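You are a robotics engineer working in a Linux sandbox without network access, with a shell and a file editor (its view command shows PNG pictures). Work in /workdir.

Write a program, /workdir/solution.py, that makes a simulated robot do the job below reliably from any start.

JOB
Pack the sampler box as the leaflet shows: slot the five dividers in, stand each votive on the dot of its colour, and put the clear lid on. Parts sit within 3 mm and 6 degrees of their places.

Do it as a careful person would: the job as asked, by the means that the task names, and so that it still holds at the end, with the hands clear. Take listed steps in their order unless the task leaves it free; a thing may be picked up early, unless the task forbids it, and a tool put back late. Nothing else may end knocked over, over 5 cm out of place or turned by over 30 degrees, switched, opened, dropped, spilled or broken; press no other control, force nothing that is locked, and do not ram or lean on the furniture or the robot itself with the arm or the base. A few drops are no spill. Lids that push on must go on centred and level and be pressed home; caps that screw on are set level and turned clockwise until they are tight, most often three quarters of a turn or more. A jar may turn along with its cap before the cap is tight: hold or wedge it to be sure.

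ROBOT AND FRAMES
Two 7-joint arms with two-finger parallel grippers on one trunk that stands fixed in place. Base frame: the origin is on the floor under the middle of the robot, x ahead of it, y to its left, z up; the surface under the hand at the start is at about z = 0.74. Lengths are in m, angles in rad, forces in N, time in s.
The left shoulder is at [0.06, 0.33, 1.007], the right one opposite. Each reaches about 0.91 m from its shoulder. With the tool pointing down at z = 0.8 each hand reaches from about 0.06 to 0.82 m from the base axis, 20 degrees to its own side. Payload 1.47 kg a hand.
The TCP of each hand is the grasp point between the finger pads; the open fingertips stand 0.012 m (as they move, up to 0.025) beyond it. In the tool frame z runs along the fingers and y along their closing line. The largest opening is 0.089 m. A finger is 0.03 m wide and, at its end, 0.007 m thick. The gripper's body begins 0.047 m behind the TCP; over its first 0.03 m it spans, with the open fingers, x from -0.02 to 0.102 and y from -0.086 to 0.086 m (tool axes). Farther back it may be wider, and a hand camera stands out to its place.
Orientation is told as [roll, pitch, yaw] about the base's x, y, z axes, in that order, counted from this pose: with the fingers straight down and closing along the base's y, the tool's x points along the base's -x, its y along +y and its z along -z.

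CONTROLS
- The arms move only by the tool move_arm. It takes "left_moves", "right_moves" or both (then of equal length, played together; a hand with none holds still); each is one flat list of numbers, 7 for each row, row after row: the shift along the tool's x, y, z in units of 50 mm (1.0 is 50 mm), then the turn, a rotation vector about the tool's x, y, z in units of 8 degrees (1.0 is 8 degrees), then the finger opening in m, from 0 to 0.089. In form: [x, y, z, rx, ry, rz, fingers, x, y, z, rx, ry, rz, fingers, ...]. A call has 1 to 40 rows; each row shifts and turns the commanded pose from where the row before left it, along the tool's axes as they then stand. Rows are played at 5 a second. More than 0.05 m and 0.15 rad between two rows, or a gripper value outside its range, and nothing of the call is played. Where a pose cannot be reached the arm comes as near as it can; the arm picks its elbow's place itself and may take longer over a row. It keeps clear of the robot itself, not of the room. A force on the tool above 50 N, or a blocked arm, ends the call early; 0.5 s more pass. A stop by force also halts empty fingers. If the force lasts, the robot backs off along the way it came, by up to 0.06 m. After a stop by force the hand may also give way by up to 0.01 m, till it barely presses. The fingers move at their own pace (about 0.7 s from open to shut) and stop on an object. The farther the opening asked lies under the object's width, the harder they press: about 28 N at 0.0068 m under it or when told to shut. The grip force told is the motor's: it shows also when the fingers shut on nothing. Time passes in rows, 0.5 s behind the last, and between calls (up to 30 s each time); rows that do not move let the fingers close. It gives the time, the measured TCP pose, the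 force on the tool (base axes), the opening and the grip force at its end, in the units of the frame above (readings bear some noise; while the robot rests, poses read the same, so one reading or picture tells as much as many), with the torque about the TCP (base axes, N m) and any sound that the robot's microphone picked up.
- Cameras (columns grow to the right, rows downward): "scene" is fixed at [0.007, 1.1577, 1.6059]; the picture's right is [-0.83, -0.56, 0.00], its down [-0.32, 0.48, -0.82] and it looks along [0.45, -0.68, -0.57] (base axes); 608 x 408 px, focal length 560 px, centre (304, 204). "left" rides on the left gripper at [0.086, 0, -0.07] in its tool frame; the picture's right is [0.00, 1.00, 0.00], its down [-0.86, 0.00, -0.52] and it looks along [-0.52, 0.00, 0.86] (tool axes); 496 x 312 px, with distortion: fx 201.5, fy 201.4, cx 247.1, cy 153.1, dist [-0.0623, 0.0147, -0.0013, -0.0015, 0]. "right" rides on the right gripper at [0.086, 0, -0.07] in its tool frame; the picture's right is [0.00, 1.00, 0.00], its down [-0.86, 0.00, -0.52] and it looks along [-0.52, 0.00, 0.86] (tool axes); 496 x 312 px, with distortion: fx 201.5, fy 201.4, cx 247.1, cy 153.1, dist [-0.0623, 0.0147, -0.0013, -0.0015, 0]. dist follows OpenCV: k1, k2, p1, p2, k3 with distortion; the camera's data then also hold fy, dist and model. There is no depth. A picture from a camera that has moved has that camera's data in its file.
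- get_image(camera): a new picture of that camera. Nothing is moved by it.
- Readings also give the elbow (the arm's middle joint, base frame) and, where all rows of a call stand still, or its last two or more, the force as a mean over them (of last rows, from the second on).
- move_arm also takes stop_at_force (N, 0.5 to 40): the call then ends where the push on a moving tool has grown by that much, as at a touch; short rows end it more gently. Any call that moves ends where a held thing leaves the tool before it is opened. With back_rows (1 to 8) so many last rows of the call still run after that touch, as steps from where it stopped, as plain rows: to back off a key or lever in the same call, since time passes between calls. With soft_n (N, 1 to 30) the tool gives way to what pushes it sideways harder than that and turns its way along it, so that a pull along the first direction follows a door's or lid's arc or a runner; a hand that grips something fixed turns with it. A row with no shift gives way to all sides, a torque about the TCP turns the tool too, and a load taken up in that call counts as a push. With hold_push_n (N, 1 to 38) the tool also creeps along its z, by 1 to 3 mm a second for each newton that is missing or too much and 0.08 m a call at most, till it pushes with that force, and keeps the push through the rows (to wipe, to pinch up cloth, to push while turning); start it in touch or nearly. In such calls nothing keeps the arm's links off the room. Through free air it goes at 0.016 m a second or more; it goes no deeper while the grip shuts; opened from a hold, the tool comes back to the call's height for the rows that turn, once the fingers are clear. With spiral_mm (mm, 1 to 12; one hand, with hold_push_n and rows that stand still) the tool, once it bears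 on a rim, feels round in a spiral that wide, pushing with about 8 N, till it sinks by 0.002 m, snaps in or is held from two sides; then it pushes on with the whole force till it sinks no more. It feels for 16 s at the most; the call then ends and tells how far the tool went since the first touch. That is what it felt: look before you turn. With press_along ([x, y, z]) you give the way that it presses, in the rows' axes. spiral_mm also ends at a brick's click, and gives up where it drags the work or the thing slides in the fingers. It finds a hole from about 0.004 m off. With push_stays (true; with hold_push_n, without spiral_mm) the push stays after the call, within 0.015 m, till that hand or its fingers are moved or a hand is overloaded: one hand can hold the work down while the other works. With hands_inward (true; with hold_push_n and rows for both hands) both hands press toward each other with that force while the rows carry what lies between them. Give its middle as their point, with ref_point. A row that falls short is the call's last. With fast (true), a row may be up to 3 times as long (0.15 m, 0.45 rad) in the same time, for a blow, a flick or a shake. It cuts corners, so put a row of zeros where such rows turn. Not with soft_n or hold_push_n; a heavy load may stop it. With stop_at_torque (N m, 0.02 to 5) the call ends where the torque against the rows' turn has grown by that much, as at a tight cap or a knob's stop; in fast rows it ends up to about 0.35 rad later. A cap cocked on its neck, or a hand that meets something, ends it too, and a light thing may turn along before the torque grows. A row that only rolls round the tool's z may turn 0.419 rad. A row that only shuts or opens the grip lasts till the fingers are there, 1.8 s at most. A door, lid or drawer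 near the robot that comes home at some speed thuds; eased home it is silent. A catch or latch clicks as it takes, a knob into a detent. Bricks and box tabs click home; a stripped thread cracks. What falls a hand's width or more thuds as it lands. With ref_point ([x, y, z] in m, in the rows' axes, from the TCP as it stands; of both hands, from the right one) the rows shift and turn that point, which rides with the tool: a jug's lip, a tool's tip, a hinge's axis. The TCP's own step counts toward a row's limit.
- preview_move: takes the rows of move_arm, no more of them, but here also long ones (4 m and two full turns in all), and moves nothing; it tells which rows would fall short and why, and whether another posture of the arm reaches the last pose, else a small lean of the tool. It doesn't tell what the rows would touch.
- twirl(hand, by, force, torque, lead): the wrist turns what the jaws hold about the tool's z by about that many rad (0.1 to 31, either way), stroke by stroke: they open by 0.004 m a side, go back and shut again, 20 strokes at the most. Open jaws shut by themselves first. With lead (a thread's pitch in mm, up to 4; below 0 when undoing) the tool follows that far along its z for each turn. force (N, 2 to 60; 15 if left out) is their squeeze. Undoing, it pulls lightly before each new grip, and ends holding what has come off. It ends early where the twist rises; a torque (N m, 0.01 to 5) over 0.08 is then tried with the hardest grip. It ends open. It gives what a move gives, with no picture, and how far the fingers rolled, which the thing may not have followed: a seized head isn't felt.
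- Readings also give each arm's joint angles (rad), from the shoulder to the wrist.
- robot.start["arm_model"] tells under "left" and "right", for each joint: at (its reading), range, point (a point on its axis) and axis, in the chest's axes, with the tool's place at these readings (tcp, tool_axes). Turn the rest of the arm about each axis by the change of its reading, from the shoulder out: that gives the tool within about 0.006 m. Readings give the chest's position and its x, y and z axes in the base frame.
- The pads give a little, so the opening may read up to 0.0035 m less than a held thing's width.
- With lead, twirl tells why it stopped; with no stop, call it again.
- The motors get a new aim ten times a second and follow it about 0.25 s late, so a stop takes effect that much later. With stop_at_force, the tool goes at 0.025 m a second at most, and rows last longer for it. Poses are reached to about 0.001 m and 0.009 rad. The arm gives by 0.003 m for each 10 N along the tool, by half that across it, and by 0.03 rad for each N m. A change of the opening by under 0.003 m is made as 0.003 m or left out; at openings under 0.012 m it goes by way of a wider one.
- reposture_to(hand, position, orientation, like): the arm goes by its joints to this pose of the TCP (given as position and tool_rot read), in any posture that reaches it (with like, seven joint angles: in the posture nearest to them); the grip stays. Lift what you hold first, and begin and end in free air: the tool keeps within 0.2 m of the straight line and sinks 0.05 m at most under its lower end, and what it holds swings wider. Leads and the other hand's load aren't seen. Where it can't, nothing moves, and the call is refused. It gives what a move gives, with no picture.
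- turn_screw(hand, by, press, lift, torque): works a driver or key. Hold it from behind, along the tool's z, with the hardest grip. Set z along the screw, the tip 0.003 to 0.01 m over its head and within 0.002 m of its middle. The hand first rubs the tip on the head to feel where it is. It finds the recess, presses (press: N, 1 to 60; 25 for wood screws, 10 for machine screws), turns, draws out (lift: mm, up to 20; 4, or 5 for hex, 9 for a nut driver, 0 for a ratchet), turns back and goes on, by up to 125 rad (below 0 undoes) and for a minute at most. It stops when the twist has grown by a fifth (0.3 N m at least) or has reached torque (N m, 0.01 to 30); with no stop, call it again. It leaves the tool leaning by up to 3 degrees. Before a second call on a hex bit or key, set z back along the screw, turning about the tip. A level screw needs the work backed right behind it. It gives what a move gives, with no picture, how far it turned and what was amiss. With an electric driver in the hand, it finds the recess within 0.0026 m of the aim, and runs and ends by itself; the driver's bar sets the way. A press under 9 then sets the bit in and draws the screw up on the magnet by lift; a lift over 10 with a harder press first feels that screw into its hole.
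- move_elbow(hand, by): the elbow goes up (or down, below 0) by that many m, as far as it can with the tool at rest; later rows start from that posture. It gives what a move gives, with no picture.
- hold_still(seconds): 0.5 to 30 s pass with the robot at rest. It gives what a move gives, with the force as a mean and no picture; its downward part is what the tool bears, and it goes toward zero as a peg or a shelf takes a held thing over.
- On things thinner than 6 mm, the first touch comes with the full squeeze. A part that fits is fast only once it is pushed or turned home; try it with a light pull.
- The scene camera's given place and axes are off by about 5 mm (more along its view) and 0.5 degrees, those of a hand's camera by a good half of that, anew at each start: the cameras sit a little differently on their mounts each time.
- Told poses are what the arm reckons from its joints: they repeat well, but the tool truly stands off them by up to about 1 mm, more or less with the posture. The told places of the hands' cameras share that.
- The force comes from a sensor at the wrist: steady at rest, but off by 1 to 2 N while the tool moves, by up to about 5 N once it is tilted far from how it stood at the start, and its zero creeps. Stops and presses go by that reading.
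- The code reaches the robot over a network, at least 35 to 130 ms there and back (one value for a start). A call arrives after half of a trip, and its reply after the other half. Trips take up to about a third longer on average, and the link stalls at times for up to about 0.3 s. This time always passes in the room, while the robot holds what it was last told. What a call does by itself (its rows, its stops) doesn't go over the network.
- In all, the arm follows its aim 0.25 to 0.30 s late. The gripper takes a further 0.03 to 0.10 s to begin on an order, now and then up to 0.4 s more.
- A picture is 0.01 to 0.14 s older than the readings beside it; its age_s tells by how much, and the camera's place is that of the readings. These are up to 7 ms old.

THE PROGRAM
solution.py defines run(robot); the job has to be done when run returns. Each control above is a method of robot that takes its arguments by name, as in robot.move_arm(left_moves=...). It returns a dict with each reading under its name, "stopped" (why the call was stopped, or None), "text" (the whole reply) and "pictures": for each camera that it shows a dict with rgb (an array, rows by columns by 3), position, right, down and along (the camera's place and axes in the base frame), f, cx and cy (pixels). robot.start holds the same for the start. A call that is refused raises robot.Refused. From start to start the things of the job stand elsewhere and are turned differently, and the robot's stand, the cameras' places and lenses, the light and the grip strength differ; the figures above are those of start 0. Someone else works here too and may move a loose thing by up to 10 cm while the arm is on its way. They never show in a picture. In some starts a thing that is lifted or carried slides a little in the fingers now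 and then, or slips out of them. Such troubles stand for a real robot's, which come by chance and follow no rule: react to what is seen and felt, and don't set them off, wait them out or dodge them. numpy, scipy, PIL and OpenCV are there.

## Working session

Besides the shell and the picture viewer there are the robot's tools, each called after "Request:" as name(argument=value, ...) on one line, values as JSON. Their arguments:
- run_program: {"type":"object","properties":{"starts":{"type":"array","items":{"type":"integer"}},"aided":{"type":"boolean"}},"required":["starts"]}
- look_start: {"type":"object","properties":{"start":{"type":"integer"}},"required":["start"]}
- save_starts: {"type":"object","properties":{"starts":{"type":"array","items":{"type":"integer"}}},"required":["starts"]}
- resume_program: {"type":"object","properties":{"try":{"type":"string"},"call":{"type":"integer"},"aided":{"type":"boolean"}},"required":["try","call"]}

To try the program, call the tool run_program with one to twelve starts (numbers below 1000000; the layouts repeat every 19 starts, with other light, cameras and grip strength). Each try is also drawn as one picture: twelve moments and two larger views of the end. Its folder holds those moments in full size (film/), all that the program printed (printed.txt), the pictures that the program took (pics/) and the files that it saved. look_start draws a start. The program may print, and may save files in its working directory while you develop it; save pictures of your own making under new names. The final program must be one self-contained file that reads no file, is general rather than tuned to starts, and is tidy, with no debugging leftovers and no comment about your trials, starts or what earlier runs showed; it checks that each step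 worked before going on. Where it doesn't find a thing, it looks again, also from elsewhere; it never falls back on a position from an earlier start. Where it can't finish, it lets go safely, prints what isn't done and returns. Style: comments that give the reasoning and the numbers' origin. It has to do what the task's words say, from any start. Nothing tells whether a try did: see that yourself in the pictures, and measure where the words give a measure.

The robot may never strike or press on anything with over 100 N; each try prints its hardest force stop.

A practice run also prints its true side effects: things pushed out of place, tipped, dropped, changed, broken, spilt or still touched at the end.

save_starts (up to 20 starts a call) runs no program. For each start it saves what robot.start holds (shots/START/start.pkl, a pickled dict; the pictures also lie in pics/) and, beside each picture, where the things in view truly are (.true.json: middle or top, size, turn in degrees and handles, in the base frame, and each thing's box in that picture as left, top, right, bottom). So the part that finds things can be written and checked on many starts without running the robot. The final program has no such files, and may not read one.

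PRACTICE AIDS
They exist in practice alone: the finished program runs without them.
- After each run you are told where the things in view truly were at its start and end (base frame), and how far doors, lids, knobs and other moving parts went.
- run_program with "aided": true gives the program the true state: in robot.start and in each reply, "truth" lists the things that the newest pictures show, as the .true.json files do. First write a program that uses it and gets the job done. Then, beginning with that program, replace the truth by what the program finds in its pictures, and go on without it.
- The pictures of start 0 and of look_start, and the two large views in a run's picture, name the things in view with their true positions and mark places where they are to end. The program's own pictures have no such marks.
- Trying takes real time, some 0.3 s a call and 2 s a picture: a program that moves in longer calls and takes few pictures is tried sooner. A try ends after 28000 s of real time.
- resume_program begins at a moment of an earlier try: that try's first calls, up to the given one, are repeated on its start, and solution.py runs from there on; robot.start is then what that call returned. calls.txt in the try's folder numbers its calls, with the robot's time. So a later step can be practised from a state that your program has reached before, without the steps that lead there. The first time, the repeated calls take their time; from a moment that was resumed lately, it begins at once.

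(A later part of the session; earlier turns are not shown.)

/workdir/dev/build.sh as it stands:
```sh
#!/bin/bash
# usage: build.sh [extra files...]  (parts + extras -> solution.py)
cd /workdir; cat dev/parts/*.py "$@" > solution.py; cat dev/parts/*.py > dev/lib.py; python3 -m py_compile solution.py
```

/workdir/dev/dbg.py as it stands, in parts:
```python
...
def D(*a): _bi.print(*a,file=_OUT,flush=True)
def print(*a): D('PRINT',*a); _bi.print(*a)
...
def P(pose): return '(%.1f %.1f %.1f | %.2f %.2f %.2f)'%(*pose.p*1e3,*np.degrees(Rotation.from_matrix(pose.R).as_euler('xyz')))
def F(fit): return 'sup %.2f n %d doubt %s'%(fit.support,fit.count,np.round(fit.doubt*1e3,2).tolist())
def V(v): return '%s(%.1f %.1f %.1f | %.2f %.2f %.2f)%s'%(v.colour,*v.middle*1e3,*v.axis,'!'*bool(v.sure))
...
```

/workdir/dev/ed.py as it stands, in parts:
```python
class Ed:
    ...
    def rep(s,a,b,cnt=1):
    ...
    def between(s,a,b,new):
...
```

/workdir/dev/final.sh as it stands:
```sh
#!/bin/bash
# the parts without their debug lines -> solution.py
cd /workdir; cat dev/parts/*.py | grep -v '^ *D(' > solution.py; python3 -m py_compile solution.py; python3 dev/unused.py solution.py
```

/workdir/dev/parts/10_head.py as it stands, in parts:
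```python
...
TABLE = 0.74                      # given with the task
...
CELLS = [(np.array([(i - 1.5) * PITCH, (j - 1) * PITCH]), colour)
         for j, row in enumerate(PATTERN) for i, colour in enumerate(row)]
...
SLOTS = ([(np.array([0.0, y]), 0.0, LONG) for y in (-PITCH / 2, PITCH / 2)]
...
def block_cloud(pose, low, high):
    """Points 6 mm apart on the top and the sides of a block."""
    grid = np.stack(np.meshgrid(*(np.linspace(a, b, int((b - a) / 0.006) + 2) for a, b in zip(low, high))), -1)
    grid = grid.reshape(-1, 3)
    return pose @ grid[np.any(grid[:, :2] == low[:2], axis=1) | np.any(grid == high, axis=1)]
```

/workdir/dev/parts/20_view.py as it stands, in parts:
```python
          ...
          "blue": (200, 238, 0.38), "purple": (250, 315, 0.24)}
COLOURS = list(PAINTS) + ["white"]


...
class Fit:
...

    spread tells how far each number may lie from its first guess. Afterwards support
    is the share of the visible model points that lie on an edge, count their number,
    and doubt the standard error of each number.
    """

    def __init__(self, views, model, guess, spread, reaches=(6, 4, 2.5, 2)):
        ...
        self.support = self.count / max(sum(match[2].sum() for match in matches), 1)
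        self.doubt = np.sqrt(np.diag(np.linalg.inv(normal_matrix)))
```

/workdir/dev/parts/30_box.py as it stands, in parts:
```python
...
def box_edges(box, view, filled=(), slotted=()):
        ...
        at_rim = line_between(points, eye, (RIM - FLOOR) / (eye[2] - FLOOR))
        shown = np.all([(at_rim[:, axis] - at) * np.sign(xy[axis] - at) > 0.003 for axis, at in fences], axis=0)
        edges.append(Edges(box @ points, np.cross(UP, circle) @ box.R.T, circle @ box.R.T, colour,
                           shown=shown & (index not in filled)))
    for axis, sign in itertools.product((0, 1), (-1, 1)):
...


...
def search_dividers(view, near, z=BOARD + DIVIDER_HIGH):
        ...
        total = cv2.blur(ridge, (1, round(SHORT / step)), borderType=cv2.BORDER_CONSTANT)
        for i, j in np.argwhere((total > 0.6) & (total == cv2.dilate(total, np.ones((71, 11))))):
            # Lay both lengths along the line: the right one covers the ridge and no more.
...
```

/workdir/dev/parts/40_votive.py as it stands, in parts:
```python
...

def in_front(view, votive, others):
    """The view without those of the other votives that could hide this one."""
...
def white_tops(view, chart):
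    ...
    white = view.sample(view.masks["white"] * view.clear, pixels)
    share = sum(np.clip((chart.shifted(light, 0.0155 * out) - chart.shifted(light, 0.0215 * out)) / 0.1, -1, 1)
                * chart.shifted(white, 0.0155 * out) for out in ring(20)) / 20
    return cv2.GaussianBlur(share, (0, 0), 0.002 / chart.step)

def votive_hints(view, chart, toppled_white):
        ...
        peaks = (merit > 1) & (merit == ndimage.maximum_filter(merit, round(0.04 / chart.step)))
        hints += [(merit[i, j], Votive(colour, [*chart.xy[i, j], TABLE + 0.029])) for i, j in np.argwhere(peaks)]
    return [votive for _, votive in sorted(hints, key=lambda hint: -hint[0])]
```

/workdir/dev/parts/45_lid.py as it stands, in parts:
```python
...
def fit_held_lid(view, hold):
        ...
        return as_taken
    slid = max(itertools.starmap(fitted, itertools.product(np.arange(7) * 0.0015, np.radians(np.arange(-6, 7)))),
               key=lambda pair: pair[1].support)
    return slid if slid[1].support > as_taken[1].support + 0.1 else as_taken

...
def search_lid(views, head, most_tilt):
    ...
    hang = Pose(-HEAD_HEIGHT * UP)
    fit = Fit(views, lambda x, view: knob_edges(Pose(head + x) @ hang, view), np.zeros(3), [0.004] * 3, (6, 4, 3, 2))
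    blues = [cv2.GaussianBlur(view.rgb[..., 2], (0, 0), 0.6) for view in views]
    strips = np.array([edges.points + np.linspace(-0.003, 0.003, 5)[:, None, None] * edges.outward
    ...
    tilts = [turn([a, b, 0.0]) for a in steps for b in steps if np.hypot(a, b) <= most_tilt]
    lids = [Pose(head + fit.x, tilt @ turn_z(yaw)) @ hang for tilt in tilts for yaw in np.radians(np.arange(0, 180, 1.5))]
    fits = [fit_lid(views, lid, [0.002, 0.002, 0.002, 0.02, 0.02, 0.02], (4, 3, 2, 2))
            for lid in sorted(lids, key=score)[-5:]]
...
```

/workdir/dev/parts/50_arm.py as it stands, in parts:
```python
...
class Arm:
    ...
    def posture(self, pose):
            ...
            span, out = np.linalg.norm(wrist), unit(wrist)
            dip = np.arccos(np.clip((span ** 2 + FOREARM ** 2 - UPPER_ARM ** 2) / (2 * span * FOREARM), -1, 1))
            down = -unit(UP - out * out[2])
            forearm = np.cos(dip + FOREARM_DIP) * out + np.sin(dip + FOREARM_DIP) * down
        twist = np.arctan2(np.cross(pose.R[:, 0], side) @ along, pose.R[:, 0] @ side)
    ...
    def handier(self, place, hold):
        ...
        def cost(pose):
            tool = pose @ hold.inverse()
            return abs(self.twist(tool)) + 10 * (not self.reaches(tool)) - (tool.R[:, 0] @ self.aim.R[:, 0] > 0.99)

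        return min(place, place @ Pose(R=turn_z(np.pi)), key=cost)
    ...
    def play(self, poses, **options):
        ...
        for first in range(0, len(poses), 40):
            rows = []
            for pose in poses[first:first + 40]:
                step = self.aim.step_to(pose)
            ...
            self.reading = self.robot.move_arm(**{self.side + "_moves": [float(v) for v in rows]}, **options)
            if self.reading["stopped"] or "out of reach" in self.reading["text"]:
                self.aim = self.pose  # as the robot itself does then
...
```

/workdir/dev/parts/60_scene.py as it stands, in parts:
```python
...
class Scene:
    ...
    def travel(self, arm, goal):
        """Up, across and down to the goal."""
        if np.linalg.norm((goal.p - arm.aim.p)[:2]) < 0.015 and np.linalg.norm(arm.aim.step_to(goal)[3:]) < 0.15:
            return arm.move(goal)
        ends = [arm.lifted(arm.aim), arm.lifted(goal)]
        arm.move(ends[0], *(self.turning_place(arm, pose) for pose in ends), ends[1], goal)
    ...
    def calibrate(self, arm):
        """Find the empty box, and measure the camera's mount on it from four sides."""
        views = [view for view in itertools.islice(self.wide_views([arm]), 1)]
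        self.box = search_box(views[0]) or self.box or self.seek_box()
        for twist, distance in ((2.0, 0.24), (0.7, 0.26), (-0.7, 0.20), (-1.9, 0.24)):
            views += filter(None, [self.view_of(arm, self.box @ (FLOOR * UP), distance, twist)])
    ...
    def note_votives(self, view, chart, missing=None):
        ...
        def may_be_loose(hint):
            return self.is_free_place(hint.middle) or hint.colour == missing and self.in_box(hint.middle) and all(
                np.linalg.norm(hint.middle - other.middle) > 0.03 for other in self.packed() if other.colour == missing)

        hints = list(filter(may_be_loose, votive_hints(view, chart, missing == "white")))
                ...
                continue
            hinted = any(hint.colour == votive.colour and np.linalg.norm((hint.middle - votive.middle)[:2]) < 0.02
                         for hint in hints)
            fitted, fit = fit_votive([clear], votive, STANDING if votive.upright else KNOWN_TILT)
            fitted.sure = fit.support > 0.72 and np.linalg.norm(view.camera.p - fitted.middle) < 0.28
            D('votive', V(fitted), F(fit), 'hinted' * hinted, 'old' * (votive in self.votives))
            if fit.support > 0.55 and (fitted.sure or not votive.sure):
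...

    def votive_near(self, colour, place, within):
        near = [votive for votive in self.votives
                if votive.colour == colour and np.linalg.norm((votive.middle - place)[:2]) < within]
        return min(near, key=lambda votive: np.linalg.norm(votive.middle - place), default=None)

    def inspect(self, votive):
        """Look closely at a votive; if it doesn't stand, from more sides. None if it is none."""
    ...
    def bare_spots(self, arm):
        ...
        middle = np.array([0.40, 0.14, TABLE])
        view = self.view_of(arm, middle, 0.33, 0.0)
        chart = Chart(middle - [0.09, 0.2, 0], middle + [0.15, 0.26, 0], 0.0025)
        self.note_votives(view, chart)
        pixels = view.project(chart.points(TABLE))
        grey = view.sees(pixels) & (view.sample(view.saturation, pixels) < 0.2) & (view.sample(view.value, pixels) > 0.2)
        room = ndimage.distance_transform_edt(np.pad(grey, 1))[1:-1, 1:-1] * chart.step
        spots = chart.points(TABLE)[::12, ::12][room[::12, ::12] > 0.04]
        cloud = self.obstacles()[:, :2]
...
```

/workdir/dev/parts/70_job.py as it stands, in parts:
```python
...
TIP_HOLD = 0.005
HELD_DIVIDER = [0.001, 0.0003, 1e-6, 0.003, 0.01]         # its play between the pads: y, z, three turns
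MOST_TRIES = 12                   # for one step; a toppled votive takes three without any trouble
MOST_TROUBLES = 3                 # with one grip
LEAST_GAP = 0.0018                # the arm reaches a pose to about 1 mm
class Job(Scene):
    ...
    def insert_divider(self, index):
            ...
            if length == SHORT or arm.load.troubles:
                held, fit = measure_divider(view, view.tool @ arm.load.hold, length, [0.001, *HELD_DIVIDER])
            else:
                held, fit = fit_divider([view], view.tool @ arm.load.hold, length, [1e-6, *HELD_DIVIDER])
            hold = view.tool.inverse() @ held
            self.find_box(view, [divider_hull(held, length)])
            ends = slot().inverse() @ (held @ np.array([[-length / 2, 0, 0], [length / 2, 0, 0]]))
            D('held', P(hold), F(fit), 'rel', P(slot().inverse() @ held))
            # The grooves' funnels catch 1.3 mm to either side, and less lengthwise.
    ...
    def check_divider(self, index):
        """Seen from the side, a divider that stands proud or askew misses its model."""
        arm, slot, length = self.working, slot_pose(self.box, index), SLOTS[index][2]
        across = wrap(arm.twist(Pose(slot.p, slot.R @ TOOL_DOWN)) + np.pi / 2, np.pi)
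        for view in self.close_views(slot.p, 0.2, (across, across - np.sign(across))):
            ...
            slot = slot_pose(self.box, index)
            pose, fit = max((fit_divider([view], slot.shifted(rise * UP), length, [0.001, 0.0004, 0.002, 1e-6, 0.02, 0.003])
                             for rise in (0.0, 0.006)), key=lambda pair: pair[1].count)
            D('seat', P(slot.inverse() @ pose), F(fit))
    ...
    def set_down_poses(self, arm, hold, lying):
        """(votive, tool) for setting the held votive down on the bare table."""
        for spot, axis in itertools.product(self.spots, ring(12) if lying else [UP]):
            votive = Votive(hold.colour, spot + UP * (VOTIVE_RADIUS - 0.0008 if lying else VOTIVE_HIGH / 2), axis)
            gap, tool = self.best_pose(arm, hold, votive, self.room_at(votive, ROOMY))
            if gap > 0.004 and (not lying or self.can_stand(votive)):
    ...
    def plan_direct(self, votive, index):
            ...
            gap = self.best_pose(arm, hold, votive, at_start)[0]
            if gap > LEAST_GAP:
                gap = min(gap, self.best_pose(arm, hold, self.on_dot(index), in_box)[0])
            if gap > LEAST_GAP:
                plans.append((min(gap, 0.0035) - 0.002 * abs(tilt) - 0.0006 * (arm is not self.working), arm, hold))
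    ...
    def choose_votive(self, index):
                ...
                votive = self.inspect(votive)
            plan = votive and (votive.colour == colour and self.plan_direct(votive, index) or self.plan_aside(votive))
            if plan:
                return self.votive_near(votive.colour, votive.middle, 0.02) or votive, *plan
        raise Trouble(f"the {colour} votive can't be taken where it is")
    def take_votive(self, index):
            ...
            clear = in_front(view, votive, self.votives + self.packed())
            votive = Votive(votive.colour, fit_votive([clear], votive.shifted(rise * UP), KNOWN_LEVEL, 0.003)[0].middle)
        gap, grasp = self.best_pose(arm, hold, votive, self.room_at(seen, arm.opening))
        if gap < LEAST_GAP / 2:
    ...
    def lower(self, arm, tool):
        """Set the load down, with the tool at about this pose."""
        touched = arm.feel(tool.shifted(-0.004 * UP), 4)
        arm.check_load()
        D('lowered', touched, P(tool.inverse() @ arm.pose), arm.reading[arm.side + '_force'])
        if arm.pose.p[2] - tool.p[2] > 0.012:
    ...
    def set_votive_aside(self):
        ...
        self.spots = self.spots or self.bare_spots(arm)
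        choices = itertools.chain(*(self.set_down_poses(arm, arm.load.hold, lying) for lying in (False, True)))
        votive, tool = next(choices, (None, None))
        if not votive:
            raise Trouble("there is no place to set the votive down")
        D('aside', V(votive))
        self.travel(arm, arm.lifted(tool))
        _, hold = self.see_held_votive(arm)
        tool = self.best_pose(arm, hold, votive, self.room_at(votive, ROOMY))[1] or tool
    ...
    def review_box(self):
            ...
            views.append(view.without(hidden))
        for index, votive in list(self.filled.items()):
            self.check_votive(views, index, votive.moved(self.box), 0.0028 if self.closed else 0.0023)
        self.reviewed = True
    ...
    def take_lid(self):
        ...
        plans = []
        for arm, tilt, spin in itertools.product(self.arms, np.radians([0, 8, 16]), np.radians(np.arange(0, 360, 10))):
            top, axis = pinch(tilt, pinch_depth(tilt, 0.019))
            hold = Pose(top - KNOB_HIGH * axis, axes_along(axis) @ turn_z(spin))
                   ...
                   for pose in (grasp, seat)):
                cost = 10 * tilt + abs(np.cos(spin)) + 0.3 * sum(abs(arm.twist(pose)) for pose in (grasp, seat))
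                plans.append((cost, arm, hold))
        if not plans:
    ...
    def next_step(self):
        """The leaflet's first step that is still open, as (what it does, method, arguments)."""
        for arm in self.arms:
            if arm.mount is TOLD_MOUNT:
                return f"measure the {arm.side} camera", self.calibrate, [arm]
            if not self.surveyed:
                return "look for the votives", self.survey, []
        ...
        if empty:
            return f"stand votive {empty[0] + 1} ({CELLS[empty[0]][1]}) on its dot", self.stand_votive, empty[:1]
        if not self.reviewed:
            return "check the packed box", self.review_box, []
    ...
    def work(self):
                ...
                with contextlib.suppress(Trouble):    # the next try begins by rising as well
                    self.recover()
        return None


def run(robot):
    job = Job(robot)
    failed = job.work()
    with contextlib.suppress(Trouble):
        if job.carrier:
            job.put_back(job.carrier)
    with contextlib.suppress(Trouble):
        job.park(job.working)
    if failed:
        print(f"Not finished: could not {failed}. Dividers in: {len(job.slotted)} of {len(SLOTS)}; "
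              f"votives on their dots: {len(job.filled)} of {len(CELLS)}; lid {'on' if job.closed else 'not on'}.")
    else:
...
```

```bash
cd /workdir/dev; ./r.sh <<'E'
from ed import Ed
e=Ed('10_head.py')
e.rep('''    grid = np.stack(np.meshgrid(*(np.linspace(a, b, int((b - a) / 0.006) + 2) for a, b in zip(low, high))), -1)
    grid = grid.reshape(-1, 3)
''','''    ticks = [np.linspace(a, b, int((b - a) / 0.006) + 2) for a, b in zip(low, high)]
    grid = np.stack(np.meshgrid(*ticks), -1).reshape(-1, 3)
''')
e=Ed('20_view.py')
e.rep('''COLOURS = list(PAINTS) + ["white"]\n''','')
e.rep('''    is the share of the visible model points that lie on an edge, count their number,
    and doubt the standard error of each number.
''','''    is the share of the visible model points that lie on an edge, and count their number.
''')
e.rep('''        self.doubt = np.sqrt(np.diag(np.linalg.inv(normal_matrix)))\n''','')
e=Ed('30_box.py')
e.rep('''        shown = np.all([(at_rim[:, axis] - at) * np.sign(xy[axis] - at) > 0.003 for axis, at in fences], axis=0)
''','''        shown = np.all([(at_rim[:, axis] - at) * np.sign(xy[axis] - at) > 0.003
                        for axis, at in fences], axis=0)
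''')
e.rep('for i, j in np.argwhere((total > 0.6)','for _, j in np.argwhere((total > 0.6)')
e=Ed('40_votive.py')
e.rep('''    share = sum(np.clip((chart.shifted(light, 0.0155 * out) - chart.shifted(light, 0.0215 * out)) / 0.1, -1, 1)
                * chart.shifted(white, 0.0155 * out) for out in ring(20)) / 20
''','''    within, beyond = VOTIVE_RADIUS - 0.0035, VOTIVE_RADIUS + 0.0025
    share = sum(np.clip(10 * (chart.shifted(light, within * out) - chart.shifted(light, beyond * out)), -1, 1)
                * chart.shifted(white, within * out) for out in ring(20)) / 20
''')
e.rep('''        hints += [(merit[i, j], Votive(colour, [*chart.xy[i, j], TABLE + 0.029])) for i, j in np.argwhere(peaks)]
''','''        hints += [(merit[i, j], Votive(colour, [*chart.xy[i, j], TABLE + 0.029]))
                  for i, j in np.argwhere(peaks)]
''')
e=Ed('45_lid.py')
e.rep('''    slid = max(itertools.starmap(fitted, itertools.product(np.arange(7) * 0.0015, np.radians(np.arange(-6, 7)))),
               key=lambda pair: pair[1].support)
''','''    slid = max((fitted(slide, tilt) for slide in np.arange(7) * 0.0015
                for tilt in np.radians(np.arange(-6, 7))), key=lambda pair: pair[1].support)
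''')
e.rep('''    fit = Fit(views, lambda x, view: knob_edges(Pose(head + x) @ hang, view), np.zeros(3), [0.004] * 3, (6, 4, 3, 2))
''','''    head = Fit(views, lambda x, view: knob_edges(Pose(x) @ hang, view), head, [0.004] * 3, (6, 4, 3, 2)).x
''')
e.rep('''    lids = [Pose(head + fit.x, tilt @ turn_z(yaw)) @ hang for tilt in tilts for yaw in np.radians(np.arange(0, 180, 1.5))]
''','''    yaws = np.radians(np.arange(0, 180, 1.5))
    lids = [Pose(head, tilt @ turn_z(yaw)) @ hang for tilt in tilts for yaw in yaws]
''')
e=Ed('50_arm.py')
e.rep('''            dip = np.arccos(np.clip((span ** 2 + FOREARM ** 2 - UPPER_ARM ** 2) / (2 * span * FOREARM), -1, 1))
            down = -unit(UP - out * out[2])
''','''            cosine = (span ** 2 + FOREARM ** 2 - UPPER_ARM ** 2) / (2 * span * FOREARM)
            dip, down = np.arccos(np.clip(cosine, -1, 1)), -unit(UP - out * out[2])
''')
e.rep('''            return abs(self.twist(tool)) + 10 * (not self.reaches(tool)) - (tool.R[:, 0] @ self.aim.R[:, 0] > 0.99)
''','''            as_now = tool.R[:, 0] @ self.aim.R[:, 0] > 0.99
            return abs(self.twist(tool)) + 10 * (not self.reaches(tool)) - as_now
''')
e.between('''            rows = []
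            for pose in poses[first:first + 40]:''','''            if self.reading["stopped"] or "out of reach"''','''            way, rows = [self.aim, *poses[first:first + 40]], []
            for step in map(Pose.step_to, way, way[1:]):
                rows += map(float, [*step[:3] / 0.05, *step[3:] / np.radians(8), self.opening])
            try:
                self.reading = self.robot.move_arm(**{self.side + "_moves": rows}, **options)
            except self.robot.Refused as refusal:
                raise Trouble(f"the {self.side} arm refused: {refusal}") from refusal
            self.aim = way[-1]
''')
e=Ed('60_scene.py')
e.rep('''        if np.linalg.norm((goal.p - arm.aim.p)[:2]) < 0.015 and np.linalg.norm(arm.aim.step_to(goal)[3:]) < 0.15:
            return arm.move(goal)
''','''        across, turning = (goal.p - arm.aim.p)[:2], arm.aim.step_to(goal)[3:]
        if np.linalg.norm(across) < 0.015 and np.linalg.norm(turning) < 0.15:
            return arm.move(goal)
''')
e.rep('''            return self.is_free_place(hint.middle) or hint.colour == missing and self.in_box(hint.middle) and all(
                np.linalg.norm(hint.middle - other.middle) > 0.03 for other in self.packed() if other.colour == missing)
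''','''            if hint.colour == missing and self.in_box(hint.middle):
                return not nearest_votive(self.packed(), missing, hint.middle, 0.03)
            return self.is_free_place(hint.middle)
''')
e.rep('''            hinted = any(hint.colour == votive.colour and np.linalg.norm((hint.middle - votive.middle)[:2]) < 0.02
                         for hint in hints)
''','''            hinted = nearest_votive(hints, votive.colour, votive.middle, 0.02)
''')
e.rep("'hinted' * hinted","'hinted' * bool(hinted)")
e.between('''    def votive_near(self, colour, place, within):''','''    def inspect(self''','''    def votive_near(self, colour, place, within):
        return nearest_votive(self.votives, colour, place, within)

''')
e.rep('''        grey = view.sees(pixels) & (view.sample(view.saturation, pixels) < 0.2) & (view.sample(view.value, pixels) > 0.2)
''','''        grey = view.sees(pixels) & (view.sample(view.saturation, pixels) < 0.2)
        grey &= view.sample(view.value, pixels) > 0.2
''')
e.rep('''        view = self.view_of(arm, middle, 0.33, 0.0)
''','''        view = self.view_of(arm, middle, 0.33, 0.0)
        if view is None:
            return []
''')
e.rep('''        views = [view for view in itertools.islice(self.wide_views([arm]), 1)]
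        self.box = search_box(views[0]) or self.box or self.seek_box()
''','''        views = list(itertools.islice(self.wide_views([arm]), 1))
        self.box = next(map(search_box, views), None) or self.box or self.seek_box()
''')
e=Ed('40_votive.py')
e.rep('''def in_front(view, votive, others):''','''def nearest_votive(votives, colour, place, within):
    near = [votive for votive in votives
            if votive.colour == colour and np.linalg.norm((votive.middle - place)[:2]) < within]
    return min(near, key=lambda votive: np.linalg.norm(votive.middle - place), default=None)


def in_front(view, votive, others):''')
e=Ed('70_job.py')
e.rep('''                held, fit = measure_divider(view, view.tool @ arm.load.hold, length, [0.001, *HELD_DIVIDER])
            else:
                held, fit = fit_divider([view], view.tool @ arm.load.hold, length, [1e-6, *HELD_DIVIDER])
''','''                held, _ = measure_divider(view, view.tool @ arm.load.hold, length, [0.001, *HELD_DIVIDER])
            else:
                held, _ = fit_divider([view], view.tool @ arm.load.hold, length, [1e-6, *HELD_DIVIDER])
''')
e.rep("D('held', P(hold), F(fit), 'rel'","D('held', P(hold), F(_), 'rel'")
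e.rep('''        arm, slot, length = self.working, slot_pose(self.box, index), SLOTS[index][2]
        across =''','''        arm, length = self.working, SLOTS[index][2]
        pose = slot = slot_pose(self.box, index)
        across =''')
e.rep('''            pose, fit = max((fit_divider([view], slot.shifted(rise * UP), length, [0.001, 0.0004, 0.002, 1e-6, 0.02, 0.003])
''','''            pose, fit = max((fit_divider([view], slot.shifted(rise * UP), length, SLOTTED_DIVIDER)
''')
e.rep('''HELD_DIVIDER = [0.001, 0.0003, 1e-6, 0.003, 0.01]         # its play between the pads: y, z, three turns
''','''HELD_DIVIDER = [0.001, 0.0003, 1e-6, 0.003, 0.01]         # its play between the pads: y, z, three turns
SLOTTED_DIVIDER = [0.001, 0.0004, 0.002, 1e-6, 0.02, 0.003]       # and in its grooves: x as well
''')
e.rep('''        for spot, axis in itertools.product(self.spots, ring(12) if lying else [UP]):
            votive = Votive(hold.colour, spot + UP * (VOTIVE_RADIUS - 0.0008 if lying else VOTIVE_HIGH / 2), axis)
''','''        axes, height = (ring(12), FOOT_RADIUS) if lying else ([UP], VOTIVE_HIGH / 2)
        for spot, axis in itertools.product(self.spots, axes):
            votive = Votive(hold.colour, spot + height * UP, axis)
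''')
e.rep('''            if gap > LEAST_GAP:
                plans.append((min(gap, 0.0035) - 0.002 * abs(tilt) - 0.0006 * (arm is not self.working), arm, hold))
''','''            if gap > LEAST_GAP:   # room comes first, then a plain grasp, then keeping to one arm
                merit = min(gap, 0.0035) - 0.002 * abs(tilt) + 0.0006 * (arm is self.working)
                plans.append((merit, arm, hold))
''')
e.rep('''            plan = votive and (votive.colour == colour and self.plan_direct(votive, index) or self.plan_aside(votive))
            if plan:
''','''            if not votive:
                continue
            plan = self.plan_direct(votive, index) if votive.colour == colour else None
            if plan := plan or self.plan_aside(votive):
''')
e.rep('''            votive = Votive(votive.colour, fit_votive([clear], votive.shifted(rise * UP), KNOWN_LEVEL, 0.003)[0].middle)
''','''            fitted, _ = fit_votive([clear], votive.shifted(rise * UP), KNOWN_LEVEL, 0.003)
            votive = Votive(votive.colour, fitted.middle)
''')
e.rep('''        touched = arm.feel(tool.shifted(-0.004 * UP), 4)
''','''        arm.feel(tool.shifted(-0.004 * UP), 4)
''')
e.rep("D('lowered', touched, ","D('lowered', ")
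e.rep('''        choices = itertools.chain(*(self.set_down_poses(arm, arm.load.hold, lying) for lying in (False, True)))
        votive, tool = next(choices, (None, None))
''','''        standing, lying = (self.set_down_poses(arm, arm.load.hold, lying) for lying in (False, True))
        votive, tool = next(itertools.chain(standing, lying), (None, None))
''')
e.rep('''        for index, votive in list(self.filled.items()):
            self.check_votive(''','''        if not views:
            raise Trouble("the box is out of the arm's reach")
        for index, votive in list(self.filled.items()):
            self.check_votive(''')
e.rep('''        for arm, tilt, spin in itertools.product(self.arms, np.radians([0, 8, 16]), np.radians(np.arange(0, 360, 10))):
''','''        tilts, spins = np.radians([0, 8, 16]), np.radians(np.arange(0, 360, 10))
        for arm, tilt, spin in itertools.product(self.arms, tilts, spins):
''')
e.rep('''                cost = 10 * tilt + abs(np.cos(spin)) + 0.3 * sum(abs(arm.twist(pose)) for pose in (grasp, seat))
''','''                cost = 10 * tilt + abs(np.cos(spin)) + 0.3 * (abs(arm.twist(grasp)) + abs(arm.twist(seat)))
''')
e.rep('''            return f"stand votive {empty[0] + 1} ({CELLS[empty[0]][1]}) on its dot", self.stand_votive, empty[:1]
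''','''            index = empty[0]
            return f"stand votive {index + 1} ({CELLS[index][1]}) on its dot", self.stand_votive, [index]
''')
e.rep('''        for arm in self.arms:
            arm.reposture(self.parking(arm))
        tries''','''        for arm in self.arms:
            with contextlib.suppress(Trouble):
                arm.reposture(self.parking(arm))
        tries''')
e.between('''def run(robot):''',None,'''def run(robot):
    job = Job(robot)
    failed = job.work()
    job.leave()
    if failed:
        print(f"Not finished: could not {failed}. Dividers in: {len(job.slotted)} of {len(SLOTS)}; "
              f"votives on their dots: {len(job.filled)} of {len(CELLS)}; "
              f"lid {'on' if job.closed else 'not on'}.")
    else:
        print("The box is packed and closed.")
''')
e.rep('''                    self.recover()
        return None

''','''                    self.recover()
        return None

    def leave(self):
        """Put back what is still held, and take the hands away."""
        for _ in range(MOST_TROUBLES):
            try:
                if self.carrier:
                    self.put_back(self.carrier)
                return self.park(self.working or self.left)
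            except Trouble as trouble:
                print(f"take the hands away: {trouble}")

''')
e=Ed('/workdir/dev/dbg.py')
e.rep("def F(fit): return 'sup %.2f n %d doubt %s'%(fit.support,fit.count,np.round(fit.doubt*1e3,2).tolist())","def F(fit): return 'sup %.2f n %d'%(fit.support,fit.count)")
e=Ed('/workdir/dev/util.py')
e.rep("def F(fit): return 'sup %.2f n %d doubt %s'%(fit.support,fit.count,np.round(fit.doubt*1e3,2).tolist())","def F(fit): return 'sup %.2f n %d'%(fit.support,fit.count)")
E
./final.sh; wc /workdir/solution.py; sed -n '/def play/,/def check_stop/p' parts/50_arm.py
```

```text
 2014 11999 99967 /workdir/solution.py
    def play(self, poses, **options):
        """Send the poses as rows. Gives the reason if the call was stopped."""
        for first in range(0, len(poses), 40):
            way, rows = [self.aim, *poses[first:first + 40]], []
            for step in map(Pose.step_to, way, way[1:]):
                rows += map(float, [*step[:3] / 0.05, *step[3:] / np.radians(8), self.opening])
            try:
                self.reading = self.robot.move_arm(**{self.side + "_moves": rows}, **options)
            except self.robot.Refused as refusal:
                raise Trouble(f"the {self.side} arm refused: {refusal}") from refusal
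            self.aim = way[-1]
            if self.reading["stopped"] or "out of reach" in self.reading["text"]:
                self.aim = self.pose  # as the robot itself does then
                return self.reading["stopped"] or "a pose is out of reach"
            # The pose is reached in steps of 1 mm, so only part of a miss is a true offset;
            # under a push it is the arm giving way.
            if np.linalg.norm(self.force) < 4:
                self.aim = self.aim.nudged(0.3 * self.aim.step_to(self.pose))
        return None

    def check_stop(self, stopped, goal):
```

```bash
cd /workdir/dev; ./build.sh dev/dbg.py
```

```text
(no output)
```

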